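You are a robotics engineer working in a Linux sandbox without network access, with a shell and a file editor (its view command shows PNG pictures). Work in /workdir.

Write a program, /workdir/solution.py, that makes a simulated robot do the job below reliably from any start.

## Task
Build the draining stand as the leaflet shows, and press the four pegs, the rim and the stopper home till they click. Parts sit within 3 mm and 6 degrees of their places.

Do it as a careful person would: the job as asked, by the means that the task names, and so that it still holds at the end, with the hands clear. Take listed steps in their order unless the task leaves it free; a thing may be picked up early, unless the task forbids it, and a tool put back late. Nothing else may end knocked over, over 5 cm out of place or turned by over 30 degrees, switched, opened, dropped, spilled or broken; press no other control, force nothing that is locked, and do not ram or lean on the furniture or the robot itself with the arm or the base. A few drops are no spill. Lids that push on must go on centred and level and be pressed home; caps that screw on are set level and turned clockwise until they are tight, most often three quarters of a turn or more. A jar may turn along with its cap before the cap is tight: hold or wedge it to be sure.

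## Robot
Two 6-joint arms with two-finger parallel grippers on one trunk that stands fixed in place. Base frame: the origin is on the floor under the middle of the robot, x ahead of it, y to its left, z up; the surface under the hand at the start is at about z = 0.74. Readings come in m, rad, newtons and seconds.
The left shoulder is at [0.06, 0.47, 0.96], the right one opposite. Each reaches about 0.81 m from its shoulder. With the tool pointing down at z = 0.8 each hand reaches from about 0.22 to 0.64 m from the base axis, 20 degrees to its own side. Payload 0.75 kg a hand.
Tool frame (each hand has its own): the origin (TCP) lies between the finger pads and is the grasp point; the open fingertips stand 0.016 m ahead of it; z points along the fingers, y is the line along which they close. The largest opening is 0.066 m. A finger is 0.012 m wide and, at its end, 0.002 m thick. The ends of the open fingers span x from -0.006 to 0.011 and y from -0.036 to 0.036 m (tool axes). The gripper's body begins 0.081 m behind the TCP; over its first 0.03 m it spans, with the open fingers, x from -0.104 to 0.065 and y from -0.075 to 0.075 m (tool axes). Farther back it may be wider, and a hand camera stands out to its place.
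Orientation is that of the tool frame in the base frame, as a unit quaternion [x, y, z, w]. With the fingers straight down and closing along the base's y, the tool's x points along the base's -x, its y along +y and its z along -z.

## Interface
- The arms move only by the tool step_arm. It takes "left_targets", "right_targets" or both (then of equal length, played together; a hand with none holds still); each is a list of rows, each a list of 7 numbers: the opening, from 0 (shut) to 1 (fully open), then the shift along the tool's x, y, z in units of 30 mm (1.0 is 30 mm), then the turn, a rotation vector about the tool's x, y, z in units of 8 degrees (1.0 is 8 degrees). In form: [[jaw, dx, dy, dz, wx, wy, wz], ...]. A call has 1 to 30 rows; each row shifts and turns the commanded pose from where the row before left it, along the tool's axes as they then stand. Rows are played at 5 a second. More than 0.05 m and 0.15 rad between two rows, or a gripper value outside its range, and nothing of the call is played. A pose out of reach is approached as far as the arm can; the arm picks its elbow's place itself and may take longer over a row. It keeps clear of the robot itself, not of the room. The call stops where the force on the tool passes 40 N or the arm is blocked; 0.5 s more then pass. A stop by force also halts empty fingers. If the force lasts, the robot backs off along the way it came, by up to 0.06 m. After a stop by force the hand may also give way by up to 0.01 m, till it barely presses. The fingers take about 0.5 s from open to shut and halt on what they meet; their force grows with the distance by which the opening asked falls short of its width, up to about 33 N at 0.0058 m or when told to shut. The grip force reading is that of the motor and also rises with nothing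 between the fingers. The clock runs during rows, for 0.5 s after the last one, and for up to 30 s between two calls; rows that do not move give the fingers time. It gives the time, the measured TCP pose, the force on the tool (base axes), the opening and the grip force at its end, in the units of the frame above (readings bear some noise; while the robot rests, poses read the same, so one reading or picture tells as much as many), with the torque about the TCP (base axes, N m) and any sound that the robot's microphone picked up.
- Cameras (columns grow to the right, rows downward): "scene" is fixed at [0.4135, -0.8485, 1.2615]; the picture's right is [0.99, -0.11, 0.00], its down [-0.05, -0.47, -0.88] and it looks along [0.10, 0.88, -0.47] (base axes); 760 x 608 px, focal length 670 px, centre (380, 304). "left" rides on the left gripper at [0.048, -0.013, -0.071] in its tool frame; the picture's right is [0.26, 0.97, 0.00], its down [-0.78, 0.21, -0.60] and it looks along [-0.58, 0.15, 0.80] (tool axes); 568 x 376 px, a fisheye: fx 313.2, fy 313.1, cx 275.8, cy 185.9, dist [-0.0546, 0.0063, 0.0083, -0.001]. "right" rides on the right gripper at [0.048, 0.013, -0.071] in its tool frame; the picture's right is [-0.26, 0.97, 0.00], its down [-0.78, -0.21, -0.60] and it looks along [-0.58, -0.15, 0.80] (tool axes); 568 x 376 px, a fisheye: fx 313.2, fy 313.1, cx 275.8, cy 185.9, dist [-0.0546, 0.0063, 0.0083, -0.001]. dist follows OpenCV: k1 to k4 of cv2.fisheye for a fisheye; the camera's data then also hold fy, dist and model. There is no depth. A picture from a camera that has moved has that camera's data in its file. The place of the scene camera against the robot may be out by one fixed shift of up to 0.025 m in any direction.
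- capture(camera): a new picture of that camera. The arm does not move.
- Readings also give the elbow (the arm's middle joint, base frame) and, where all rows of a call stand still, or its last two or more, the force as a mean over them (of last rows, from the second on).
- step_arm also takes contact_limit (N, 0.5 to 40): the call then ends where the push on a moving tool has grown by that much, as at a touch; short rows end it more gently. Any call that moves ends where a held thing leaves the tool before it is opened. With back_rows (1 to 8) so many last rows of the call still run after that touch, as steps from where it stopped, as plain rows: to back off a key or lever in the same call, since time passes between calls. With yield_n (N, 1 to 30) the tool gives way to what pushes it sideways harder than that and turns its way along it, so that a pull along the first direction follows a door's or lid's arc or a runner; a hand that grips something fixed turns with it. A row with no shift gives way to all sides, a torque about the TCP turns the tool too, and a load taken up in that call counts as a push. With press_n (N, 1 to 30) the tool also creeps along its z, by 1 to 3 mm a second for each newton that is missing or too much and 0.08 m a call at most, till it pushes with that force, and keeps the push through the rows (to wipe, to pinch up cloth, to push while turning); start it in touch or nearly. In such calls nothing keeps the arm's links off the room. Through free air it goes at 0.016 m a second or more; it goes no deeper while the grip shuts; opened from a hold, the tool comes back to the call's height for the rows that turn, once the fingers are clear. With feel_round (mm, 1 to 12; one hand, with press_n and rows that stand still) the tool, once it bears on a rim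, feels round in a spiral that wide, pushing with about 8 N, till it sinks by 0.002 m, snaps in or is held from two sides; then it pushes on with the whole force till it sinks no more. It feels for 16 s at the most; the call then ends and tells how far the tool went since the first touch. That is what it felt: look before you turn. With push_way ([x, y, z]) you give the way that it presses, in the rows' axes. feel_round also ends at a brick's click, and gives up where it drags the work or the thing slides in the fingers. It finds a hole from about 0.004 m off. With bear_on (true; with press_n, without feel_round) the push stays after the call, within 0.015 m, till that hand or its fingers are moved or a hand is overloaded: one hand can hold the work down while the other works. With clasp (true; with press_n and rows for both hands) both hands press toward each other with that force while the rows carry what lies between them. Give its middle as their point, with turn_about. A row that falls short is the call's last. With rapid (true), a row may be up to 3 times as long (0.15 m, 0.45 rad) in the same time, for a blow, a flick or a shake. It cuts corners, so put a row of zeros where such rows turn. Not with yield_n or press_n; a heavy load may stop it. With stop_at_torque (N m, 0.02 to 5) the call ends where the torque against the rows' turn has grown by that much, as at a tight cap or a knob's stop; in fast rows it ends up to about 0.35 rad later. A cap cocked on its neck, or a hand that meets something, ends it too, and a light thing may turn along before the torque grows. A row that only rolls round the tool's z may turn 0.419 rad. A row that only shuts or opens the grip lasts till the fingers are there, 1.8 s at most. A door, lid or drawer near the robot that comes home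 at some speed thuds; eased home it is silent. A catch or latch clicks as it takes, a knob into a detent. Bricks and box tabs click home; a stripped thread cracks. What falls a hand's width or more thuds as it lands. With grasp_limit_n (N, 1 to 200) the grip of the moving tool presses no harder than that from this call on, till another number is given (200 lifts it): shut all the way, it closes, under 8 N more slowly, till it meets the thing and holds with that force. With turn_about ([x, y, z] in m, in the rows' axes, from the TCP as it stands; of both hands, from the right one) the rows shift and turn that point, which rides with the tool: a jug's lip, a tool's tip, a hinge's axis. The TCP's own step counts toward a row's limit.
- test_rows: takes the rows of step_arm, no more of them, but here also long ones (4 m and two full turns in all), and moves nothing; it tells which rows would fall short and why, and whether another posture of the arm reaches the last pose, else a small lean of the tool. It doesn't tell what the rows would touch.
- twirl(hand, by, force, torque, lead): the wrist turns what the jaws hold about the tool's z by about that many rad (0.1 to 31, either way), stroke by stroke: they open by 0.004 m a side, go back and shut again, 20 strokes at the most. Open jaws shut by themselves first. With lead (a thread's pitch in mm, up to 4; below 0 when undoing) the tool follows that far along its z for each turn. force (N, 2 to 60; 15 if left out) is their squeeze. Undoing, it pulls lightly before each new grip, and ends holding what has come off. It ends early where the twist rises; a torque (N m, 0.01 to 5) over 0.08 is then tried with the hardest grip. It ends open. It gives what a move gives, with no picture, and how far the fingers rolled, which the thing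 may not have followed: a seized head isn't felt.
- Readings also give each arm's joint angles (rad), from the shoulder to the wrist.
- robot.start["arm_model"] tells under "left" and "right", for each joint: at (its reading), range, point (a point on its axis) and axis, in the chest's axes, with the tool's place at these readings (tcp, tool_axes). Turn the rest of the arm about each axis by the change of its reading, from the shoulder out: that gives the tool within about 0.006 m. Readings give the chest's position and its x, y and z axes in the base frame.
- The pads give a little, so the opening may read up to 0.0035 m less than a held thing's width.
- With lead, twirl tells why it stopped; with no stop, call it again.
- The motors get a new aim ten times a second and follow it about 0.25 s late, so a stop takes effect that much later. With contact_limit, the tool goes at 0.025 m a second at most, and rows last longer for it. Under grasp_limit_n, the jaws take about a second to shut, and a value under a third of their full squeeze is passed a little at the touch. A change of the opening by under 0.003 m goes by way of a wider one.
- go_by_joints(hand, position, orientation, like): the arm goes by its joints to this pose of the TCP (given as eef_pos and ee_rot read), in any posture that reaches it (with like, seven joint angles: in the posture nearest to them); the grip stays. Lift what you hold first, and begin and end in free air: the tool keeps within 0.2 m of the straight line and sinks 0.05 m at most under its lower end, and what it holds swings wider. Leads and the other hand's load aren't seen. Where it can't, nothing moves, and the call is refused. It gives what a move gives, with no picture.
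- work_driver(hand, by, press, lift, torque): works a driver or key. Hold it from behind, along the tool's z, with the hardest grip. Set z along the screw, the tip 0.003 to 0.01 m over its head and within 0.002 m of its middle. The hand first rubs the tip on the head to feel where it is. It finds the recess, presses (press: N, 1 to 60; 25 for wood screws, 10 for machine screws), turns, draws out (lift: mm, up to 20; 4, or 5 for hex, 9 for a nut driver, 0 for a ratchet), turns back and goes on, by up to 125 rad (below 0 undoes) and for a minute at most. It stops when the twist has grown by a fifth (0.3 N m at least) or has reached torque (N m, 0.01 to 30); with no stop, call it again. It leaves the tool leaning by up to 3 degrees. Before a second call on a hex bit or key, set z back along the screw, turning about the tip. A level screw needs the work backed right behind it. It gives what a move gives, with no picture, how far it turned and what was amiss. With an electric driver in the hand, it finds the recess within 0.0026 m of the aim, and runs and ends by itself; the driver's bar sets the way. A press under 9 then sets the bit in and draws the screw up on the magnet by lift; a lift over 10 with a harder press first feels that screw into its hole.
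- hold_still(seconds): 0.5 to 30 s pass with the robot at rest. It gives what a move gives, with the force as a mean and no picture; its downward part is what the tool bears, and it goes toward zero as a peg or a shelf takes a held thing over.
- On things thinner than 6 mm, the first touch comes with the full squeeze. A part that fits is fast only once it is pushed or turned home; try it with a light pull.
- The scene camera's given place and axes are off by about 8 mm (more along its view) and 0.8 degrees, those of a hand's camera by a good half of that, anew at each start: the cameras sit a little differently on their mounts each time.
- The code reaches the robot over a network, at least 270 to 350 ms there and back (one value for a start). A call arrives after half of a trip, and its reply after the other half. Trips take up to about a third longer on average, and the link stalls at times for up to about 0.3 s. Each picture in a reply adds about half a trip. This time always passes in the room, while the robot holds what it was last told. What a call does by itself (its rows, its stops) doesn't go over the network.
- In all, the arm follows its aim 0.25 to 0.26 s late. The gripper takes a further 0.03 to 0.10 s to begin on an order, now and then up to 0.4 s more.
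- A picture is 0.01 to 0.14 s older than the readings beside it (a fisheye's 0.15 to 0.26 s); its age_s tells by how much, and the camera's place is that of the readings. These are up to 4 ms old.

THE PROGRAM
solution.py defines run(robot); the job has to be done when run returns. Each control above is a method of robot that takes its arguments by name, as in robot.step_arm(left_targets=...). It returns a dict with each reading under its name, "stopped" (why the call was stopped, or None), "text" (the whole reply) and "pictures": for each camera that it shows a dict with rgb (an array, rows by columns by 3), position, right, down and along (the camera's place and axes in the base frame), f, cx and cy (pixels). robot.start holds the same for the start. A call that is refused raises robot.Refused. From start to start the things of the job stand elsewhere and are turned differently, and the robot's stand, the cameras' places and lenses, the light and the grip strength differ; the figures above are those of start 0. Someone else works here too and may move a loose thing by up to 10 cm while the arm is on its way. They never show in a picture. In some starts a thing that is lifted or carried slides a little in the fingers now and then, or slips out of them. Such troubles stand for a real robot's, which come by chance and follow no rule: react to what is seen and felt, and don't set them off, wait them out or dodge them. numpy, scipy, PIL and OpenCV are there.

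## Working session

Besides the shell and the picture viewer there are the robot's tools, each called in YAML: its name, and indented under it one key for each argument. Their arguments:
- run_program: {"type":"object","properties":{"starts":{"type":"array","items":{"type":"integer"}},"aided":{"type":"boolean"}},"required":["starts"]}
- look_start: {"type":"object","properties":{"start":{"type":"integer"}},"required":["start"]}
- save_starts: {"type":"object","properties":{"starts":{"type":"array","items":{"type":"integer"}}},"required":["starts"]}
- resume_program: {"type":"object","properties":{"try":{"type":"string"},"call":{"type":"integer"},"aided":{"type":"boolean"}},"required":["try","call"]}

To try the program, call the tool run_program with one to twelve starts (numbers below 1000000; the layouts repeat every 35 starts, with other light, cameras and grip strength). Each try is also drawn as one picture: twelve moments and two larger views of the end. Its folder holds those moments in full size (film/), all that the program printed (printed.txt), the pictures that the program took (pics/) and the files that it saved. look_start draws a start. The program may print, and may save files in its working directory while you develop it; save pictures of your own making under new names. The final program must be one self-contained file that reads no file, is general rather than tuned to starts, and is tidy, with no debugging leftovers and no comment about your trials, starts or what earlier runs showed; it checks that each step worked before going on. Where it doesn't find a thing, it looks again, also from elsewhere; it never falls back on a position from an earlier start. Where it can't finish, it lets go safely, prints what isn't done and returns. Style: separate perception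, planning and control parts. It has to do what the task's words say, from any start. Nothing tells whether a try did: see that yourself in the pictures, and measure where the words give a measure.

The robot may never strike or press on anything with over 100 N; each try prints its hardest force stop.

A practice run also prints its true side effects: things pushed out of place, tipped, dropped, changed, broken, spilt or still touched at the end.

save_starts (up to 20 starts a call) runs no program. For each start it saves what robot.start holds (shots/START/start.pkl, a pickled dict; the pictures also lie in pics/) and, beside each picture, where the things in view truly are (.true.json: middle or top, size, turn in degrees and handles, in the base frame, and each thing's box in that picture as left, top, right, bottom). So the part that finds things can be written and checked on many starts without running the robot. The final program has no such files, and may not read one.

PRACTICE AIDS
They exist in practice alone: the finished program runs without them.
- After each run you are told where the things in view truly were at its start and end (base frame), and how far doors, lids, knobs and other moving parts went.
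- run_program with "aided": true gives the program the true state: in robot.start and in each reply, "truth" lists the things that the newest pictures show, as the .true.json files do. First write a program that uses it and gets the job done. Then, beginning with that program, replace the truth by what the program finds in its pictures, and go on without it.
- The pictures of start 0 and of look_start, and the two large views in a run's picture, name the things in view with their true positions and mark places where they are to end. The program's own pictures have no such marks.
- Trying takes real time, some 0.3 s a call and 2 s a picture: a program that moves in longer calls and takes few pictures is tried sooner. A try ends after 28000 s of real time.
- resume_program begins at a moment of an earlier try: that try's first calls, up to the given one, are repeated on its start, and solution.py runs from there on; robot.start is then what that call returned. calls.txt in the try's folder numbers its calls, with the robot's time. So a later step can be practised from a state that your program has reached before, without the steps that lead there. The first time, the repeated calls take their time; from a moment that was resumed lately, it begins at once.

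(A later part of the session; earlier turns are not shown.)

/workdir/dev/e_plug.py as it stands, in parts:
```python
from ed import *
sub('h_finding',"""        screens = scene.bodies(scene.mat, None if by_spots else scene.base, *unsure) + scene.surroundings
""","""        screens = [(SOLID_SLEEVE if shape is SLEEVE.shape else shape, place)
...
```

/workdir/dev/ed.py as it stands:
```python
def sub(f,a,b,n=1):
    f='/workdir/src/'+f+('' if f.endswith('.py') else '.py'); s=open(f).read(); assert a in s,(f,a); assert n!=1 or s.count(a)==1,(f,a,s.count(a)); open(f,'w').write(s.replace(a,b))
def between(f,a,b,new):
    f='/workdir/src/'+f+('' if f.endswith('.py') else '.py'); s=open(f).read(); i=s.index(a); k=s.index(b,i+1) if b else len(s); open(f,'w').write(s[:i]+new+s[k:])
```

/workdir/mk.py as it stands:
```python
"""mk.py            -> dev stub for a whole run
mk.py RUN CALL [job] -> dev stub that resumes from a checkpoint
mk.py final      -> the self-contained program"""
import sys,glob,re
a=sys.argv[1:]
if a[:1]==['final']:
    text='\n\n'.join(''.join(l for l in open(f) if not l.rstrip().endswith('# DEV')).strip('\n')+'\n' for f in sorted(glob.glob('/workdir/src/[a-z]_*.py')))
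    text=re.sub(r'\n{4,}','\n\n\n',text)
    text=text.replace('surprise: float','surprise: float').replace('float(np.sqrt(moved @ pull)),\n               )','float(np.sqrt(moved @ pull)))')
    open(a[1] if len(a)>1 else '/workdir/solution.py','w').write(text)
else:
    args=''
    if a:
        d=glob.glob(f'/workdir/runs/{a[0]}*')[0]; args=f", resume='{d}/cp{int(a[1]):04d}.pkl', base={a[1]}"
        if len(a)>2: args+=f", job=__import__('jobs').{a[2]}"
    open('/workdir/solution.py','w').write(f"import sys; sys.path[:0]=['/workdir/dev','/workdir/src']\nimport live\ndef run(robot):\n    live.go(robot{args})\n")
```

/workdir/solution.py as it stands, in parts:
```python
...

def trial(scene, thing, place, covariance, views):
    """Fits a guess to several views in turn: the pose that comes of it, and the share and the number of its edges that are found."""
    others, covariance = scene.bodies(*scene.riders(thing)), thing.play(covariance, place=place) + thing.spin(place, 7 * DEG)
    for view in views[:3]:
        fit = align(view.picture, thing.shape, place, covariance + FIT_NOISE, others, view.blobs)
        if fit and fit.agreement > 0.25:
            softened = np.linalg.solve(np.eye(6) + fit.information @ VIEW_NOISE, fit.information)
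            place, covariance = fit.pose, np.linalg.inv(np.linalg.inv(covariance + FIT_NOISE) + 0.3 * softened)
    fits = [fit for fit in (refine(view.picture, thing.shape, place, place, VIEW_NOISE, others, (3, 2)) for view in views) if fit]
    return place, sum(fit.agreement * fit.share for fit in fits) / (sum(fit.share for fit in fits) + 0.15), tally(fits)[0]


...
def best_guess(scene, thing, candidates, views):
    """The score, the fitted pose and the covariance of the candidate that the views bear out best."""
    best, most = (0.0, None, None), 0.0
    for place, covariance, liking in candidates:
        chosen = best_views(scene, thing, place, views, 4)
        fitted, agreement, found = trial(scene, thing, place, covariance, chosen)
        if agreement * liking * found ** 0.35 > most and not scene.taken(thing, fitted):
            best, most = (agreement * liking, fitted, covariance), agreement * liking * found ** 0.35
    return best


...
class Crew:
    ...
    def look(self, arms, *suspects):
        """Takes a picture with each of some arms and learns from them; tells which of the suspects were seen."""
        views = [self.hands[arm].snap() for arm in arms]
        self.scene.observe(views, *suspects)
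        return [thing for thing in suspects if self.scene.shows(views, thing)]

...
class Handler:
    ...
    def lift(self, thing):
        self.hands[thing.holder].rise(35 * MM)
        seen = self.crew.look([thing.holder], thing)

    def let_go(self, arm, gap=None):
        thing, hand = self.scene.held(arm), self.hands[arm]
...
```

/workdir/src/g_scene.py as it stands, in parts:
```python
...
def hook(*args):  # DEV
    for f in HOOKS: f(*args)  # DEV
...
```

```bash
cd /workdir && cat src/k_control.py
```

```text
from j_grasping import *  # DEV
# ======================================================================================
# Control, part 1: moving a soft arm with friction to where it is truly wanted.
# ======================================================================================

STIFFNESS = np.array([60, 110, 165, 15, 37, 10.0])      # N m per rad
JITTER = scatter(0.35 * MM, 2.5e-3)                     # of the motors' aim
ROW_SHIFT, ROW_TURN = 0.03, 8 * DEG                     # the units of a row
MAX_SHIFT, MAX_TURN, MAX_ROWS = 0.047, 0.14, 30


class Setback(Exception):
    """A step did not go as planned."""


class DeadEnd(Setback):
    """A setback that is unlikely to go away with another try."""


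class Trail:
    """A Kalman filter over how far each joint trails its aim, and over the error with which that aim is reckoned here.

    The rows of its terms are friction, more friction under load, sag under load, and what changes from place to place.
    """

    USUAL = np.array([(2.5, 10, 4.5, 1, 2.3, 1), (0, 16, 2, 0, 0, 0), (0, -34, -4, 0, -5, 0), (0, 0, 0, 0, 0, 0)]) * 1e-3
    SPREAD = np.array([(1.2, 3, 2, 0.7, 1, 0.7), (0, 3, 1, 0, 0, 0), (0, 8, 6, 8, 6, 0), (1, 2, 1.5, 1.2, 1.2, 1.2)]) * 1e-3
    LOCAL, AIM = slice(18, 24), slice(24, 30)

    def __init__(self, arm):
        self.arm, self.terms = arm, self.USUAL.copy()
        self.covariance = np.diag(np.r_[self.SPREAD.ravel() ** 2, np.zeros(6)])
        self.doubt_aim(8 * MM, 12e-3)

    def doubt_aim(self, shift, angle):
        self.covariance[self.AIM], self.covariance[:, self.AIM] = 0, 0
        to_origin = lever(self.arm.tool()[:3, 3], np.zeros(3))
        self.covariance[self.AIM, self.AIM] = to_origin @ scatter(shift, angle) @ to_origin.T

    def factors(self, joints, heading):
        load = self.arm.loads(joints)
        return np.stack(np.broadcast_arrays(heading, heading * np.abs(load), load, 1), axis=-2)

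    def lead(self, joints, heading):
        """By how much the aims must lead postures whose joints head one way (1), the other (-1) or nowhere (0)."""
        return np.sum(self.factors(joints, heading) * self.terms, axis=-2)

    def wander(self, travel):
        keep = np.exp(-travel / SLACK_RANGE)
        self.terms[3] *= keep
        self.covariance[self.LOCAL] *= keep
        self.covariance[:, self.LOCAL] *= keep
        self.covariance[self.LOCAL, self.LOCAL] += np.diag(self.SPREAD[3] ** 2) * (1 - keep ** 2)

    def learn(self, aim, heading):
        """Learns from where the joints came to rest behind an aim; returns the motion that corrects the reckoned aim."""
        joints, chain, moved = self.arm.joints, self.arm.chain, np.abs(heading) > 0.99
        to_joints = np.linalg.inv(chain.jacobian(joints))
        by_aim = to_joints @ lever(np.zeros(3), chain.forward(joints)[:3, 3])
        rows = np.hstack([*map(np.diag, self.factors(joints, heading)), by_aim])[moved]
        noise = (to_joints @ JITTER @ to_joints.T + 1e-6 * np.eye(6))[moved][:, moved]
        excess, spread = (aim - joints - self.lead(joints, heading))[moved], rows @ self.covariance @ rows.T
        oddness = excess @ np.linalg.solve(spread + noise, excess) / max(len(excess), 1)
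        gain = self.covariance @ rows.T @ np.linalg.inv(spread + noise * (1 + (oddness / 3) ** 2))
        change = gain @ excess
        self.covariance -= gain @ rows @ self.covariance
        self.terms += change[:24].reshape(4, 6)
        if oddness > 5:
            self.covariance[self.AIM, self.AIM] *= 2
        hook('trail', self, oddness, chain.jacobian(joints) @ (aim - joints - self.lead(joints, heading)))  # DEV
        return nudged(np.eye(4), -change[self.AIM])


class Ear:
    """Keeps in mind whether a click has been heard."""

    def __init__(self):
        self.clicked = False

    def listen(self, reply):
        self.clicked |= any(line.startswith("heard") and ("snap" in line or "click" in line) for line in reply["text"].splitlines())
        if 'heard' in reply: hook('say', f'   heard {reply["heard"]}')  # DEV
        return reply


class Hand:
    """Drives one arm, and keeps track of the aim that the robot holds for it."""

    def __init__(self, robot, scene, arm, ear):
        self.robot, self.scene, self.arm, self.ear = robot, scene, arm, ear
        self.aim, self.jaw, self.trail = arm.told_tool(robot.start), 1.0, Trail(arm)
        self.reply, self.width = robot.start, 0.0

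    def read(self, reply):
        self.reply = self.ear.listen(reply)
        for arm in self.scene.arms:
            arm.move_to(arm.chain.backward(arm.told_tool(reply)))
            arm.gap = float(reply[arm.name + "_finger_gap"])

    def rows_to(self, aims, jaws):
        rows, last = [], self.aim
        for aim, jaw in zip(aims, jaws):
            step = difference(aim, last)
            count = int(max(norm(step[:3]) / MAX_SHIFT, norm(step[3:]) / MAX_TURN)) + 1
            for between in [nudged(last, step * k / count) for k in range(1, count + 1)]:
                local = inverse(last) @ between
                rows.append(([float(jaw), *map(float, local[:3, 3] / ROW_SHIFT), *map(float, turn_of(local[:3, :3]) / ROW_TURN)], between))
                last = between
        return rows

    def play(self, aims, jaws):
        """Sends aims, as the robot reckons poses, one to a row."""
        rows = self.rows_to(aims, jaws)
        for first in range(0, len(rows), MAX_ROWS):
            chunk = rows[first:first + MAX_ROWS]
            try:
                self.read(self.robot.step_arm(**{self.arm.name + "_targets": [row for row, _ in chunk]}))
            except self.robot.Refused as refusal:
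                raise Setback(f"a move of the {self.arm.name} arm was refused: {refusal}") from None
            self.aim, self.jaw = chunk[-1][1], chunk[-1][0][0]
            stopped, held = self.reply["stopped"], self.scene.held(self.arm)
            if stopped:
                self.aim = self.unloaded_aim()
                self.trail.doubt_aim(4 * MM, 10e-3)
            if held and (self.arm.gap < 0.5 * self.width or "left the tool" in (stopped or "")):
                held.lose()
                raise Setback(f"the {held.kind.name} slipped out of the fingers")
            if stopped:
                raise Setback(f"the {self.arm.name} arm was {stopped}")

    def follow(self, postures, gap=None, push=None, last_gap=None):
        """Goes through postures, leading each joint by its friction.

        The fingers take the one gap before the move and the other at its end. It ends with the motors
        relaxed or, given a push (N), bearing down with about that.
        """
        chain, trail, start = self.arm.chain, self.trail, self.arm.joints
        trail.wander(norm(postures[-1] - start))
        heading = np.clip(np.diff(np.vstack([start, postures]), axis=0) / 0.6e-3, -1, 1)
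        aims = postures + trail.lead(postures, heading)
        if push is None:
            ending = [aims[-1], aims[-1], postures[-1] + trail.lead(postures[-1], heading[-1] * (0.3, 0.3, 0.3, 1, 1, 1))]
        else:
            jacobian = chain.jacobian(postures[-1])
            sinking = np.clip(np.linalg.solve(jacobian, np.r_[-EZ, 0, 0, 0]) / 0.4, -1, 1)
            edge = postures[-1] + trail.lead(postures[-1], sinking)
            ending = [edge - share * push * jacobian[2] / STIFFNESS for share in (0.6, 1, 1)]
        jaw = self.jaw if gap is None else gap / OPENING
        poses = [self.aim] * int(jaw != self.jaw) + list(chain.forward(np.vstack([aims, ending])))
        self.play(poses, [jaw] * (len(poses) - 2) + [jaw if last_gap is None else last_gap / OPENING] * 2)
        if push is None:
            self.aim = trail.learn(aims[-1], heading[-1]) @ self.aim

    def travel(self, goal, gap=None):
        """Goes through free air to a posture, slowly where there is little room; the fingers have a gap when it is there."""
        legs = route(Room(self.scene, self.arm, min(self.arm.gap, gap or OPENING)), goal)
        if legs is None:
            raise Setback(f"the {self.arm.name} arm has no free way")
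        postures = []
        for line, clearance in legs:
            pace = np.clip(1.3 * np.minimum(clearance[:-1], clearance[1:]), 12 * MM, 45 * MM)
            steps = np.maximum(sweep_length(self.arm, line[:-1], line[1:]) / pace, np.abs(np.diff(line, axis=0)).max(axis=1) / 0.13)
            clock = np.r_[0, np.cumsum(steps)]
            ticks = np.linspace(0, clock[-1], int(clock[-1]) + 2)[1:]
            ticks = np.r_[ticks[:-1], clock[-1] - 0.2 * ticks[0], clock[-1]]
            postures.append(np.array([np.interp(ticks, clock, column) for column in line.T]).T)
        self.follow(np.vstack(postures or [goal]), gap if gap and gap < self.arm.gap - 2 * MM else None, last_gap=gap)

    def glide(self, goal, spacing=12 * MM, **options):
        """Takes the tool straight to a true pose."""
        postures = straight_line(self.arm, self.arm.tool(), goal, spacing)
        if np.isnan(postures).any() or np.abs(np.diff(np.vstack([self.arm.joints, postures]), axis=0)).max() > 0.5:
            raise Setback(f"the {self.arm.name} arm cannot reach along a straight way")
        self.follow(postures, **options)

    def settle(self, goal, tolerance, point=np.zeros(3), tries=3, **options):
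        """Glides to a true pose, and corrects until a point that rides on the tool is near enough to its place."""
        for _ in range(tries):
            self.glide(goal, 9 * MM, **options)
            miss = carry(self.arm.tool(), point) - carry(goal, point)
            hook('say', f'   settle {miss.reshape(-1) * 1e3}')  # DEV
            if np.linalg.norm(miss * (1, 1, 0.6), axis=-1).max() < tolerance:
                break
        return miss

    def widest(self, joints, gap):
        """The full opening if there is room to open that far at a posture, else the given gap."""
        rooms = [Room(self.scene, self.arm, wider) for wider in np.linspace(gap, OPENING, 4)[1:]]
        return OPENING if min(room.clearance(joints[None])[0] for room in rooms) > 4 * MM else gap

    def rise(self, height):
        """Goes straight up, or as nearly so as the arm reaches; empty fingers take their best way out and open wide if they have room."""
        goal = raised(self.arm, self.arm.joints, height, EZ if self.scene.held(self.arm) else way_out(Room(self.scene, self.arm)))
        if goal is None:
            raise Setback(f"the {self.arm.name} arm cannot rise")
        self.glide(self.arm.tool(goal), 9 * MM, last_gap=self.widest(goal, self.jaw * OPENING) if self.jaw else None)

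    def shut(self):
        self.play([self.aim] * 2, [0, 0])
        self.width = self.arm.gap

    def relax(self):
        """Takes the load off the motors where the hand is."""
        self.play([self.unloaded_aim()] * 2, [self.jaw] * 2)

    def open(self, gap):
        """Relaxes, and then opens the fingers."""
        self.play([self.unloaded_aim()] * 4, [self.jaw] * 2 + [gap / OPENING] * 2)

    def unloaded_aim(self):
        return self.arm.chain.forward(self.arm.joints + self.trail.lead(self.arm.joints, 0))

    def snap(self):
        """A view from where the hand is."""
        return self.scene.view(self.arm, self.ear.listen(self.robot.capture(camera=self.arm.name))["pictures"][self.arm.name])
```

```bash
cd /workdir/dev && cat > e_tidy.py <<'E'
from ed import *
sub('l_job',"""        seen = self.crew.look([thing.holder], thing)
        hook('held', self, thing, seen)  # DEV
""","""        self.crew.look([thing.holder], thing)
        hook('held', self, thing, [])  # DEV
""")
sub('h_finding',"def trial(scene,","def fit_guess(scene,")
sub('h_finding',"found = trial(scene,","found = fit_guess(scene,")
E
python e_tidy.py && cd .. && python mk.py final && diff old/solution_027.py solution.py; cp solution.py old/solution_028.py; python dev/lint.py | head -6; python -c "import solution; print('ok')"; rm -rf __pycache__
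```

```text
1856c1856
< def trial(scene, thing, place, covariance, views):
---
> def fit_guess(scene, thing, place, covariance, views):
1880c1880
<         fitted, agreement, found = trial(scene, thing, place, covariance, chosen)
---
>         fitted, agreement, found = fit_guess(scene, thing, place, covariance, chosen)
3022c3022
<         seen = self.crew.look([thing.holder], thing)
---
>         self.crew.look([thing.holder], thing)
unused global run 3445
dupes []
unused local edges 676 {'eye'}
unused local inspect 3374 {'attempt'}
unused local finish 3418 {'attempt'}
13 # Geometry. Poses are 4 x 4 matrices in the base frame; lengths are in m, angles in rad.
ok
```

run_program:
  starts: [315,316,318,320,322,324,326,327,329,330,332,333]

```text
start 315: the program ran to its end; ended at 1080 s after 455 calls; force stops 0; side effects: none; picture: runs/028_start315/film.png
truly, at the start (base frame, m): draining base middle [0.525, 0.065, 0.763], turned -90.0 degrees; plate rail middle [0.365, 0.33, 0.761], turned -90.0 degrees; plate rail middle [0.42, 0.33, 0.761], turned -90.0 degrees; peg bar middle [0.329, 0.007, 0.762], turned -90.0 degrees; plate hoop middle [0.55, 0.435, 0.802], turned -90.0 degrees; plate hoop middle [0.55, 0.399, 0.802], turned -90.0 degrees; plate hoop middle [0.55, 0.363, 0.802], turned -90.0 degrees; plate hoop middle [0.55, 0.327, 0.802], turned -90.0 degrees; plate hoop middle [0.55, 0.291, 0.802], turned -90.0 degrees; plate hoop middle [0.55, 0.255, 0.802], turned -90.0 degrees; drain grid middle [0.381, -0.257, 0.756], turned -68.0 degrees; cutlery sleeve middle [0.498, -0.407, 0.768], turned 174.0 degrees; glass peg middle [0.585, -0.147, 0.806], turned -90.0 degrees; glass peg middle [0.585, -0.192, 0.806], turned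 -90.0 degrees; glass peg middle [0.585, -0.237, 0.806], turned -90.0 degrees; glass peg middle [0.585, -0.282, 0.806], turned -90.0 degrees
truly, at the end (base frame, m): draining base middle [0.475, 0.045, 0.763], turned -89.0 degrees; plate rail middle [0.477, 0.079, 0.769], turned -89.0 degrees; plate rail middle [0.546, 0.08, 0.769], turned -89.0 degrees; peg bar middle [0.413, 0.078, 0.77], turned -89.0 degrees; plate hoop middle [0.51, 0.15, 0.806], turned -89.0 degrees; plate hoop middle [0.51, 0.122, 0.806], turned 91.0 degrees; plate hoop middle [0.511, 0.094, 0.806], turned -89.0 degrees; plate hoop middle [0.511, 0.066, 0.806], turned -89.0 degrees; plate hoop middle [0.512, 0.038, 0.806], turned -89.0 degrees; plate hoop middle [0.512, 0.01, 0.806], turned -89.0 degrees; cutlery sleeve middle [0.522, -0.059, 0.802], turned -70.0 degrees; glass peg middle [0.411, 0.144, 0.814], turned -104.0 degrees; glass peg middle [0.412, 0.1, 0.814], turned -90.0 degrees; glass peg middle [0.413, 0.056, 0.814], turned -91.0 degrees; glass peg middle [0.414, 0.012, 0.814], turned -90.0 degrees; sleeve rim middle [0.522, -0.059, 0.846], turned 155.0 degrees
Setback: the stopper is not where it was.
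Setback: the peg does not enter its seat.
The stand is built.

start 316: the program ran to its end; ended at 981 s after 413 calls; force stops 0; side effects: none; picture: runs/028_start316/film.png
truly, at the start (base frame, m): draining base middle [0.53, 0.014, 0.763], turned -90.0 degrees; plate rail middle [0.584, 0.465, 0.749], turned 175.0 degrees; plate rail middle [0.376, 0.372, 0.761], turned 62.0 degrees; peg bar middle [0.375, 0.014, 0.762], turned -90.0 degrees; plate hoop middle [0.553, 0.385, 0.802], turned -90.0 degrees; plate hoop middle [0.553, 0.349, 0.802], turned -90.0 degrees; plate hoop middle [0.553, 0.313, 0.802], turned -90.0 degrees; plate hoop middle [0.554, 0.277, 0.802], turned -90.0 degrees; plate hoop middle [0.554, 0.241, 0.802], turned -90.0 degrees; plate hoop middle [0.554, 0.205, 0.802], turned -90.0 degrees; drain grid middle [0.489, -0.443, 0.744], turned 70.0 degrees; cutlery sleeve middle [0.57, -0.415, 0.782], turned 83.0 degrees; glass peg middle [0.591, -0.198, 0.806], turned -90.0 degrees; glass peg middle [0.591, -0.243, 0.806], turned -90.0 degrees; glass peg middle [0.591, -0.288, 0.806], turned -90.0 degrees; glass peg middle [0.591, -0.333, 0.806], turned -90.0 degrees
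truly, at the end (base frame, m): draining base middle [0.438, 0.02, 0.763], turned -89.0 degrees; plate rail middle [0.439, 0.054, 0.769], turned -89.0 degrees; plate rail middle [0.509, 0.056, 0.769], turned -89.0 degrees; peg bar middle [0.375, 0.053, 0.77], turned -89.0 degrees; plate hoop middle [0.472, 0.125, 0.806], turned -88.0 degrees; plate hoop middle [0.472, 0.097, 0.806], turned -88.0 degrees; plate hoop middle [0.473, 0.069, 0.806], turned -89.0 degrees; plate hoop middle [0.474, 0.041, 0.806], turned -89.0 degrees; plate hoop middle [0.475, 0.012, 0.806], turned -88.0 degrees; plate hoop middle [0.475, -0.016, 0.806], turned -88.0 degrees; cutlery sleeve middle [0.485, -0.083, 0.802], turned 57.0 degrees; glass peg middle [0.374, 0.118, 0.814], turned -105.0 degrees; glass peg middle [0.375, 0.074, 0.814], turned -105.0 degrees; glass peg middle [0.376, 0.03, 0.814], turned -75.0 degrees; glass peg middle [0.377, -0.014, 0.814], turned -59.0 degrees; sleeve rim middle [0.485, -0.083, 0.846], turned -160.0 degrees
The stand is built.

start 318: the program ran to its end; ended at 962 s after 405 calls; force stops 0; side effects: none; picture: runs/028_start318/film.png
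truly, at the start (base frame, m): draining base middle [0.525, 0.015, 0.763], turned -90.0 degrees; plate rail middle [0.331, 0.311, 0.761], turned -99.0 degrees; plate rail middle [0.439, 0.307, 0.761], turned 94.0 degrees; peg bar middle [0.37, 0.015, 0.762], turned -90.0 degrees; plate hoop middle [0.55, 0.385, 0.802], turned -90.0 degrees; plate hoop middle [0.55, 0.349, 0.802], turned -90.0 degrees; plate hoop middle [0.55, 0.313, 0.802], turned -90.0 degrees; plate hoop middle [0.55, 0.277, 0.802], turned -90.0 degrees; plate hoop middle [0.55, 0.241, 0.802], turned -90.0 degrees; plate hoop middle [0.55, 0.205, 0.802], turned -90.0 degrees; drain grid middle [0.457, -0.296, 0.756], turned -17.0 degrees; cutlery sleeve middle [0.433, -0.374, 0.794], turned -14.0 degrees; glass peg middle [0.585, -0.197, 0.806], turned -90.0 degrees; glass peg middle [0.585, -0.242, 0.806], turned -90.0 degrees; glass peg middle [0.585, -0.287, 0.806], turned -90.0 degrees; glass peg middle [0.585, -0.332, 0.806], turned -90.0 degrees
truly, at the end (base frame, m): draining base middle [0.43, 0.021, 0.763], turned -89.0 degrees; plate rail middle [0.431, 0.055, 0.769], turned -89.0 degrees; plate rail middle [0.502, 0.056, 0.769], turned 91.0 degrees; peg bar middle [0.368, 0.054, 0.77], turned -89.0 degrees; plate hoop middle [0.466, 0.125, 0.806], turned -89.0 degrees; plate hoop middle [0.466, 0.098, 0.806], turned -89.0 degrees; plate hoop middle [0.466, 0.07, 0.806], turned -89.0 degrees; plate hoop middle [0.467, 0.042, 0.806], turned -89.0 degrees; plate hoop middle [0.467, 0.014, 0.806], turned -89.0 degrees; plate hoop middle [0.468, -0.014, 0.806], turned -89.0 degrees; cutlery sleeve middle [0.476, -0.082, 0.802], turned -75.0 degrees; glass peg middle [0.367, 0.12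, 0.814], turned -105.0 degrees; glass peg middle [0.368, 0.076, 0.814], turned -75.0 degrees; glass peg middle [0.368, 0.031, 0.814], turned -74.0 degrees; glass peg middle [0.369, -0.013, 0.814], turned -74.0 degrees; sleeve rim middle [0.476, -0.082, 0.846], turned -67.0 degrees
The stand is built.

start 320: the program ran to its end; ended at 989 s after 428 calls; force stops 0; side effects: none; picture: runs/028_start320/film.png
truly, at the start (base frame, m): draining base middle [0.529, 0.02, 0.763], turned -89.0 degrees; plate rail middle [0.357, 0.247, 0.761], turned -106.0 degrees; plate rail middle [0.42, 0.283, 0.761], turned -89.0 degrees; peg bar middle [0.374, 0.017, 0.762], turned -89.0 degrees; plate hoop middle [0.548, 0.39, 0.802], turned -89.0 degrees; plate hoop middle [0.548, 0.354, 0.802], turned -89.0 degrees; plate hoop middle [0.549, 0.318, 0.802], turned -89.0 degrees; plate hoop middle [0.55, 0.282, 0.802], turned -89.0 degrees; plate hoop middle [0.55, 0.246, 0.802], turned -89.0 degrees; plate hoop middle [0.551, 0.21, 0.802], turned -89.0 degrees; drain grid middle [0.412, -0.365, 0.756], turned -1.0 degrees; cutlery sleeve middle [0.513, -0.288, 0.794], turned 6.0 degrees; glass peg middle [0.593, -0.192, 0.806], turned -89.0 degrees; glass peg middle [0.594, -0.237, 0.806], turned -89.0 degrees; glass peg middle [0.594, -0.282, 0.806], turned -89.0 degrees; glass peg middle [0.595, -0.327, 0.806], turned -89.0 degrees
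truly, at the end (base frame, m): draining base middle [0.486, 0.026, 0.763], turned -88.0 degrees; plate rail middle [0.557, 0.062, 0.769], turned -88.0 degrees; plate rail middle [0.487, 0.06, 0.769], turned -88.0 degrees; peg bar middle [0.423, 0.057, 0.77], turned -88.0 degrees; plate hoop middle [0.519, 0.131, 0.806], turned 92.0 degrees; plate hoop middle [0.52, 0.103, 0.806], turned -88.0 degrees; plate hoop middle [0.521, 0.075, 0.806], turned -88.0 degrees; plate hoop middle [0.522, 0.047, 0.806], turned -88.0 degrees; plate hoop middle [0.523, 0.019, 0.806], turned -88.0 degrees; plate hoop middle [0.524, -0.009, 0.806], turned -88.0 degrees; cutlery sleeve middle [0.535, -0.077, 0.802], turned 142.0 degrees; glass peg middle [0.421, 0.123, 0.814], turned -91.0 degrees; glass peg middle [0.423, 0.079, 0.814], turned -104.0 degrees; glass peg middle [0.423, 0.034, 0.814], turned -105.0 degrees; glass peg middle [0.425, -0.009, 0.814], turned -74.0 degrees; sleeve rim middle [0.535, -0.077, 0.846], turned -3.0 degrees
Setback: the peg does not enter its seat.
The stand is built.

start 322: the program ran to its end; ended at 1125 s after 469 calls; force stops 0; side effects: none; picture: runs/028_start322/film.png
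truly, at the start (base frame, m): draining base middle [0.575, 0.015, 0.763], turned -90.0 degrees; plate rail middle [0.362, 0.193, 0.758], turned -95.0 degrees; plate rail middle [0.461, 0.303, 0.761], turned 83.0 degrees; peg bar middle [0.388, -0.043, 0.762], turned -83.0 degrees; plate hoop middle [0.6, 0.385, 0.802], turned -90.0 degrees; plate hoop middle [0.6, 0.349, 0.802], turned -90.0 degrees; plate hoop middle [0.6, 0.313, 0.802], turned -90.0 degrees; plate hoop middle [0.6, 0.277, 0.802], turned -90.0 degrees; plate hoop middle [0.6, 0.241, 0.802], turned -90.0 degrees; plate hoop middle [0.6, 0.205, 0.802], turned -90.0 degrees; drain grid middle [0.434, -0.228, 0.756], turned -41.0 degrees; cutlery sleeve middle [0.594, -0.419, 0.788], turned 105.0 degrees; glass peg middle [0.635, -0.197, 0.806], turned -90.0 degrees; glass peg middle [0.635, -0.242, 0.806], turned -90.0 degrees; glass peg middle [0.635, -0.287, 0.806], turned -90.0 degrees; glass peg middle [0.635, -0.332, 0.806], turned -90.0 degrees
truly, at the end (base frame, m): draining base middle [0.481, 0.009, 0.763], turned -92.0 degrees; plate rail middle [0.554, 0.04, 0.769], turned -92.0 degrees; plate rail middle [0.484, 0.043, 0.769], turned 88.0 degrees; peg bar middle [0.42, 0.046, 0.77], turned -92.0 degrees; plate hoop middle [0.521, 0.112, 0.806], turned -92.0 degrees; plate hoop middle [0.52, 0.084, 0.806], turned -92.0 degrees; plate hoop middle [0.519, 0.055, 0.806], turned -92.0 degrees; plate hoop middle [0.518, 0.028, 0.806], turned -92.0 degrees; plate hoop middle [0.517, -0.001, 0.806], turned -93.0 degrees; plate hoop middle [0.516, -0.029, 0.806], turned -93.0 degrees; cutlery sleeve middle [0.522, -0.097, 0.802], turned -172.0 degrees; glass peg middle [0.423, 0.112,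 0.814], turned -76.0 degrees; glass peg middle [0.421, 0.068, 0.814], turned -76.0 degrees; glass peg middle [0.419, 0.023, 0.814], turned -64.0 degrees; glass peg middle [0.418, -0.021, 0.814], turned -47.0 degrees; sleeve rim middle [0.522, -0.097, 0.846], turned 87.0 degrees
Setback: the rail cannot be put in as it is held.
Setback: the sleeve lies otherwise than it seemed.
Setback: the stopper lies otherwise than it seemed.
The stand is built.

start 324: the program ran to its end; ended at 978 s after 419 calls; force stops 0; side effects: none; picture: runs/028_start324/film.png
truly, at the start (base frame, m): draining base middle [0.525, 0.015, 0.763], turned -90.0 degrees; plate rail middle [0.365, 0.28, 0.761], turned -90.0 degrees; plate rail middle [0.56, 0.446, 0.749], turned -178.0 degrees; peg bar middle [0.366, 0.047, 0.762], turned -81.0 degrees; plate hoop middle [0.55, 0.385, 0.802], turned -90.0 degrees; plate hoop middle [0.55, 0.349, 0.802], turned -90.0 degrees; plate hoop middle [0.55, 0.313, 0.802], turned -90.0 degrees; plate hoop middle [0.55, 0.277, 0.802], turned -90.0 degrees; plate hoop middle [0.55, 0.241, 0.802], turned -90.0 degrees; plate hoop middle [0.55, 0.205, 0.802], turned -90.0 degrees; drain grid middle [0.506, -0.447, 0.744], turned -163.0 degrees; cutlery sleeve middle [0.335, -0.129, 0.794], turned -120.0 degrees; glass peg middle [0.585, -0.197, 0.806], turned -90.0 degrees; glass peg middle [0.585, -0.242, 0.806], turned -90.0 degrees; glass peg middle [0.585, -0.287, 0.806], turned -90.0 degrees; glass peg middle [0.585, -0.332, 0.806], turned -90.0 degrees
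truly, at the end (base frame, m): draining base middle [0.479, 0.021, 0.763], turned -89.0 degrees; plate rail middle [0.551, 0.056, 0.769], turned -89.0 degrees; plate rail middle [0.48, 0.056, 0.769], turned -89.0 degrees; peg bar middle [0.416, 0.054, 0.77], turned -89.0 degrees; plate hoop middle [0.514, 0.126, 0.806], turned 91.0 degrees; plate hoop middle [0.515, 0.098, 0.806], turned -89.0 degrees; plate hoop middle [0.515, 0.07, 0.806], turned -89.0 degrees; plate hoop middle [0.516, 0.042, 0.806], turned -89.0 degrees; plate hoop middle [0.516, 0.014, 0.806], turned -89.0 degrees; plate hoop middle [0.517, -0.014, 0.806], turned -89.0 degrees; cutlery sleeve middle [0.526, -0.082, 0.802], turned 126.0 degrees; glass peg middle [0.415, 0.12, 0.814], turned -105.0 degrees; glass peg middle [0.417, 0.077, 0.814], turned -107.0 degrees; glass peg middle [0.417, 0.032, 0.814], turned -105.0 degrees; glass peg middle [0.417, -0.012, 0.814], turned -89.0 degrees; sleeve rim middle [0.526, -0.082, 0.846], turned 80.0 degrees
The stand is built.

start 326: the program ran to its end; ended at 1002 s after 424 calls; force stops 0; side effects: none; picture: runs/028_start326/film.png
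truly, at the start (base frame, m): draining base middle [0.525, 0.015, 0.763], turned -90.0 degrees; plate rail middle [0.52, 0.472, 0.749], turned 178.0 degrees; plate rail middle [0.329, 0.33, 0.761], turned 102.0 degrees; peg bar middle [0.344, -0.017, 0.762], turned -71.0 degrees; plate hoop middle [0.55, 0.385, 0.802], turned -90.0 degrees; plate hoop middle [0.55, 0.349, 0.802], turned -90.0 degrees; plate hoop middle [0.55, 0.313, 0.802], turned -90.0 degrees; plate hoop middle [0.55, 0.277, 0.802], turned -90.0 degrees; plate hoop middle [0.55, 0.241, 0.802], turned -90.0 degrees; plate hoop middle [0.55, 0.205, 0.802], turned -90.0 degrees; drain grid middle [0.522, -0.195, 0.756], turned -94.0 degrees; cutlery sleeve middle [0.673, -0.333, 0.782], turned 109.0 degrees; glass peg middle [0.585, -0.197, 0.806], turned -90.0 degrees; glass peg middle [0.585, -0.242, 0.806], turned -90.0 degrees; glass peg middle [0.585, -0.287, 0.806], turned -90.0 degrees; glass peg middle [0.585, -0.332, 0.806], turned -90.0 degrees
truly, at the end (base frame, m): draining base middle [0.431, 0.021, 0.763], turned -89.0 degrees; plate rail middle [0.432, 0.054, 0.769], turned -89.0 degrees; plate rail middle [0.502, 0.056, 0.769], turned -89.0 degrees; peg bar middle [0.368, 0.053, 0.77], turned -89.0 degrees; plate hoop middle [0.465, 0.125, 0.806], turned -88.0 degrees; plate hoop middle [0.466, 0.098, 0.806], turned -88.0 degrees; plate hoop middle [0.466, 0.069, 0.806], turned -88.0 degrees; plate hoop middle [0.467, 0.041, 0.806], turned -88.0 degrees; plate hoop middle [0.468, 0.014, 0.806], turned -88.0 degrees; plate hoop middle [0.469, -0.014, 0.806], turned -88.0 degrees; cutlery sleeve middle [0.478, -0.083, 0.802], turned 157.0 degrees; glass peg middle [0.367,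 0.12, 0.814], turned -106.0 degrees; glass peg middle [0.367, 0.075, 0.814], turned -106.0 degrees; glass peg middle [0.369, 0.032, 0.814], turned -75.0 degrees; glass peg middle [0.369, -0.013, 0.814], turned -89.0 degrees; sleeve rim middle [0.478, -0.083, 0.846], turned -69.0 degrees
The stand is built.

start 327: the program ran to its end; ended at 1145 s after 479 calls; force stops 0; side effects: none; picture: runs/028_start327/film.png
truly, at the start (base frame, m): draining base middle [0.525, 0.015, 0.763], turned -90.0 degrees; plate rail middle [0.463, 0.45, 0.749], turned 176.0 degrees; plate rail middle [0.42, 0.28, 0.761], turned -90.0 degrees; peg bar middle [0.37, 0.015, 0.762], turned -90.0 degrees; plate hoop middle [0.55, 0.385, 0.802], turned -90.0 degrees; plate hoop middle [0.55, 0.349, 0.802], turned -90.0 degrees; plate hoop middle [0.55, 0.313, 0.802], turned -90.0 degrees; plate hoop middle [0.55, 0.277, 0.802], turned -90.0 degrees; plate hoop middle [0.55, 0.241, 0.802], turned -90.0 degrees; plate hoop middle [0.55, 0.205, 0.802], turned -90.0 degrees; drain grid middle [0.499, -0.176, 0.756], turned -23.0 degrees; cutlery sleeve middle [0.385, -0.458, 0.768], turned 177.0 degrees; glass peg middle [0.585, -0.197, 0.806], turned -90.0 degrees; glass peg middle [0.585, -0.242, 0.806], turned -90.0 degrees; glass peg middle [0.585, -0.287, 0.806], turned -90.0 degrees; glass peg middle [0.585, -0.332, 0.806], turned -90.0 degrees
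truly, at the end (base frame, m): draining base middle [0.481, 0.021, 0.763], turned -89.0 degrees; plate rail middle [0.482, 0.054, 0.769], turned -89.0 degrees; plate rail middle [0.552, 0.055, 0.769], turned -89.0 degrees; peg bar middle [0.419, 0.054, 0.77], turned -89.0 degrees; plate hoop middle [0.516, 0.125, 0.806], turned 91.0 degrees; plate hoop middle [0.516, 0.097, 0.806], turned -89.0 degrees; plate hoop middle [0.517, 0.069, 0.806], turned -89.0 degrees; plate hoop middle [0.518, 0.041, 0.806], turned -89.0 degrees; plate hoop middle [0.518, 0.013, 0.806], turned -89.0 degrees; plate hoop middle [0.518, -0.015, 0.806], turned -89.0 degrees; cutlery sleeve middle [0.527, -0.083, 0.802], turned 86.0 degrees; glass peg middle [0.418, 0.119, 0.814], turned -88.0 degrees; glass peg middle [0.418, 0.075, 0.814], turned -106.0 degrees; glass peg middle [0.419, 0.031, 0.814], turned -108.0 degrees; glass peg middle [0.42, -0.013, 0.814], turned 131.0 degrees; sleeve rim middle [0.527, -0.083, 0.846], turned -113.0 degrees
Setback: the peg does not enter its seat.
The stand is built.

start 329: the program ran to its end; ended at 977 s after 416 calls; force stops 0; side effects: none; picture: runs/028_start329/film.png
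truly, at the start (base frame, m): draining base middle [0.521, 0.035, 0.763], turned -91.0 degrees; plate rail middle [0.339, 0.373, 0.761], turned 70.0 degrees; plate rail middle [0.441, 0.325, 0.761], turned -102.0 degrees; peg bar middle [0.382, 0.007, 0.762], turned -96.0 degrees; plate hoop middle [0.551, 0.405, 0.802], turned -91.0 degrees; plate hoop middle [0.55, 0.369, 0.802], turned -91.0 degrees; plate hoop middle [0.55, 0.333, 0.802], turned -91.0 degrees; plate hoop middle [0.549, 0.297, 0.802], turned -91.0 degrees; plate hoop middle [0.549, 0.261, 0.802], turned -91.0 degrees; plate hoop middle [0.548, 0.225, 0.802], turned -91.0 degrees; drain grid middle [0.412, -0.303, 0.756], turned 5.0 degrees; cutlery sleeve middle [0.431, -0.228, 0.794], turned 13.0 degrees; glass peg middle [0.578, -0.178, 0.806], turned -91.0 degrees; glass peg middle [0.578, -0.223, 0.806], turned -91.0 degrees; glass peg middle [0.577, -0.268, 0.806], turned -91.0 degrees; glass peg middle [0.576, -0.313, 0.806], turned -91.0 degrees
truly, at the end (base frame, m): draining base middle [0.428, 0.039, 0.763], turned -90.0 degrees; plate rail middle [0.429, 0.073, 0.769], turned 90.0 degrees; plate rail middle [0.499, 0.074, 0.769], turned 90.0 degrees; peg bar middle [0.366, 0.073, 0.77], turned -89.0 degrees; plate hoop middle [0.464, 0.143, 0.806], turned -90.0 degrees; plate hoop middle [0.464, 0.115, 0.806], turned -89.0 degrees; plate hoop middle [0.464, 0.087, 0.806], turned -90.0 degrees; plate hoop middle [0.464, 0.06, 0.806], turned -89.0 degrees; plate hoop middle [0.465, 0.031, 0.806], turned -89.0 degrees; plate hoop middle [0.465, 0.003, 0.806], turned -89.0 degrees; cutlery sleeve middle [0.474, -0.065, 0.802], turned 126.0 degrees; glass peg middle [0.365, 0.138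, 0.814], turned -106.0 degrees; glass peg middle [0.366, 0.094, 0.814], turned -89.0 degrees; glass peg middle [0.366, 0.05, 0.814], turned -104.0 degrees; glass peg middle [0.366, 0.007, 0.815], turned -90.0 degrees; sleeve rim middle [0.474, -0.065, 0.846], turned 8.0 degrees
The stand is built.

start 330: the program ran to its end; ended at 1043 s after 449 calls; force stops 0; side effects: none; picture: runs/028_start330/film.png
truly, at the start (base frame, m): draining base middle [0.575, 0.115, 0.763], turned -90.0 degrees; plate rail middle [0.415, 0.38, 0.761], turned -90.0 degrees; plate rail middle [0.47, 0.38, 0.761], turned -90.0 degrees; peg bar middle [0.42, 0.115, 0.762], turned -90.0 degrees; plate hoop middle [0.6, 0.485, 0.802], turned -90.0 degrees; plate hoop middle [0.6, 0.449, 0.802], turned -90.0 degrees; plate hoop middle [0.6, 0.413, 0.802], turned -90.0 degrees; plate hoop middle [0.6, 0.377, 0.802], turned -90.0 degrees; plate hoop middle [0.6, 0.341, 0.802], turned -90.0 degrees; plate hoop middle [0.6, 0.305, 0.802], turned -90.0 degrees; drain grid middle [0.395, -0.105, 0.756], turned 59.0 degrees; cutlery sleeve middle [0.54, -0.161, 0.794], turned -11.0 degrees; glass peg middle [0.635, -0.097, 0.806], turned -90.0 degrees; glass peg middle [0.635, -0.142, 0.806], turned -90.0 degrees; glass peg middle [0.635, -0.187, 0.806], turned -90.0 degrees; glass peg middle [0.635, -0.232, 0.806], turned -90.0 degrees
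truly, at the end (base frame, m): draining base middle [0.47, -0.005, 0.763], turned -87.0 degrees; plate rail middle [0.471, 0.03, 0.769], turned -87.0 degrees; plate rail middle [0.541, 0.033, 0.769], turned -87.0 degrees; peg bar middle [0.407, 0.026, 0.77], turned -88.0 degrees; plate hoop middle [0.502, 0.102, 0.806], turned -87.0 degrees; plate hoop middle [0.504, 0.074, 0.806], turned -87.0 degrees; plate hoop middle [0.505, 0.046, 0.806], turned -87.0 degrees; plate hoop middle [0.506, 0.018, 0.806], turned -88.0 degrees; plate hoop middle [0.507, -0.01, 0.806], turned -88.0 degrees; plate hoop middle [0.508, -0.039, 0.806], turned -87.0 degrees; cutlery sleeve middle [0.519, -0.106, 0.802], turned -43.0 degrees; glass peg middle [0.404, 0.092, 0.814], turned -43.0 degrees; glass peg middle [0.406, 0.049, 0.814], turned -60.0 degrees; glass peg middle [0.408, 0.004, 0.814], turned -59.0 degrees; glass peg middle [0.41, -0.04, 0.814], turned -71.0 degrees; sleeve rim middle [0.519, -0.106, 0.846], turned 45.0 degrees
The stand is built.

start 332: the program ran to its end; ended at 1027 s after 415 calls; force stops 0; side effects: none; picture: runs/028_start332/film.png
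truly, at the start (base frame, m): draining base middle [0.519, 0.007, 0.763], turned -89.0 degrees; plate rail middle [0.356, 0.271, 0.761], turned -89.0 degrees; plate rail middle [0.411, 0.271, 0.761], turned -89.0 degrees; peg bar middle [0.364, 0.006, 0.762], turned -89.0 degrees; plate hoop middle [0.54, 0.378, 0.802], turned -89.0 degrees; plate hoop middle [0.541, 0.342, 0.802], turned -89.0 degrees; plate hoop middle [0.541, 0.306, 0.802], turned -89.0 degrees; plate hoop middle [0.541, 0.27, 0.802], turned -89.0 degrees; plate hoop middle [0.542, 0.234, 0.802], turned -89.0 degrees; plate hoop middle [0.542, 0.198, 0.802], turned -89.0 degrees; drain grid middle [0.76, -0.293, 0.744], turned 61.0 degrees; cutlery sleeve middle [0.487, -0.357, 0.794], turned -134.0 degrees; glass peg middle [0.581, -0.205, 0.806], turned -89.0 degrees; glass peg middle [0.582, -0.25, 0.806], turned -89.0 degrees; glass peg middle [0.582, -0.295, 0.806], turned -89.0 degrees; glass peg middle [0.582, -0.34, 0.806], turned -89.0 degrees
truly, at the end (base frame, m): draining base middle [0.426, 0.012, 0.763], turned -89.0 degrees; plate rail middle [0.427, 0.046, 0.769], turned 91.0 degrees; plate rail middle [0.497, 0.048, 0.769], turned -89.0 degrees; peg bar middle [0.363, 0.045, 0.77], turned 92.0 degrees; plate hoop middle [0.46, 0.118, 0.806], turned -88.0 degrees; plate hoop middle [0.461, 0.089, 0.806], turned 91.0 degrees; plate hoop middle [0.462, 0.061, 0.806], turned -89.0 degrees; plate hoop middle [0.462, 0.033, 0.806], turned -89.0 degrees; plate hoop middle [0.463, 0.005, 0.806], turned -89.0 degrees; plate hoop middle [0.464, -0.023, 0.806], turned -89.0 degrees; cutlery sleeve middle [0.474, -0.092, 0.802], turned 137.0 degrees; glass peg middle [0.362, 0.111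, 0.814], turned 3.0 degrees; glass peg middle [0.362, 0.067, 0.814], turned -104.0 degrees; glass peg middle [0.364, 0.023, 0.815], turned -74.0 degrees; glass peg middle [0.365, -0.021, 0.814], turned -13.0 degrees; sleeve rim middle [0.474, -0.092, 0.846], turned 168.0 degrees
The stand is built.

start 333: the program ran to its end; ended at 1052 s after 454 calls; force stops 0; side effects: none; picture: runs/028_start333/film.png
truly, at the start (base frame, m): draining base middle [0.53, 0.126, 0.763], turned -89.0 degrees; plate rail middle [0.352, 0.305, 0.761], turned 107.0 degrees; plate rail middle [0.443, 0.444, 0.761], turned -93.0 degrees; peg bar middle [0.346, 0.061, 0.762], turned 100.0 degrees; plate hoop middle [0.547, 0.496, 0.802], turned -89.0 degrees; plate hoop middle [0.548, 0.46, 0.802], turned -89.0 degrees; plate hoop middle [0.549, 0.424, 0.802], turned -89.0 degrees; plate hoop middle [0.55, 0.388, 0.802], turned -89.0 degrees; plate hoop middle [0.55, 0.352, 0.802], turned -89.0 degrees; plate hoop middle [0.551, 0.316, 0.802], turned -89.0 degrees; drain grid middle [0.413, -0.13, 0.756], turned 83.0 degrees; cutlery sleeve middle [0.514, -0.336, 0.768], turned -4.0 degrees; glass peg middle [0.594, -0.086, 0.806], turned -89.0 degrees; glass peg middle [0.595, -0.131, 0.806], turned -89.0 degrees; glass peg middle [0.596, -0.176, 0.806], turned -89.0 degrees; glass peg middle [0.597, -0.221, 0.806], turned -89.0 degrees
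truly, at the end (base frame, m): draining base middle [0.436, 0.131, 0.763], turned -88.0 degrees; plate rail middle [0.507, 0.167, 0.769], turned -88.0 degrees; plate rail middle [0.437, 0.165, 0.769], turned -88.0 degrees; peg bar middle [0.373, 0.163, 0.77], turned 92.0 degrees; plate hoop middle [0.47, 0.236, 0.806], turned -88.0 degrees; plate hoop middle [0.471, 0.208, 0.806], turned -88.0 degrees; plate hoop middle [0.471, 0.18, 0.806], turned -88.0 degrees; plate hoop middle [0.472, 0.152, 0.806], turned -88.0 degrees; plate hoop middle [0.473, 0.124, 0.806], turned -88.0 degrees; plate hoop middle [0.474, 0.096, 0.806], turned -88.0 degrees; cutlery sleeve middle [0.485, 0.028, 0.802], turned 146.0 degrees; glass peg middle [0.371, 0.229, 0.814], turned -33.0 degrees; glass peg middle [0.372, 0.185, 0.814], turned -30.0 degrees; glass peg middle [0.373, 0.141, 0.814], turned -105.0 degrees; glass peg middle [0.375, 0.097, 0.814], turned -89.0 degrees; sleeve rim middle [0.485, 0.028, 0.846], turned 123.0 degrees
Setback: the peg does not enter its seat.
The stand is built.
```

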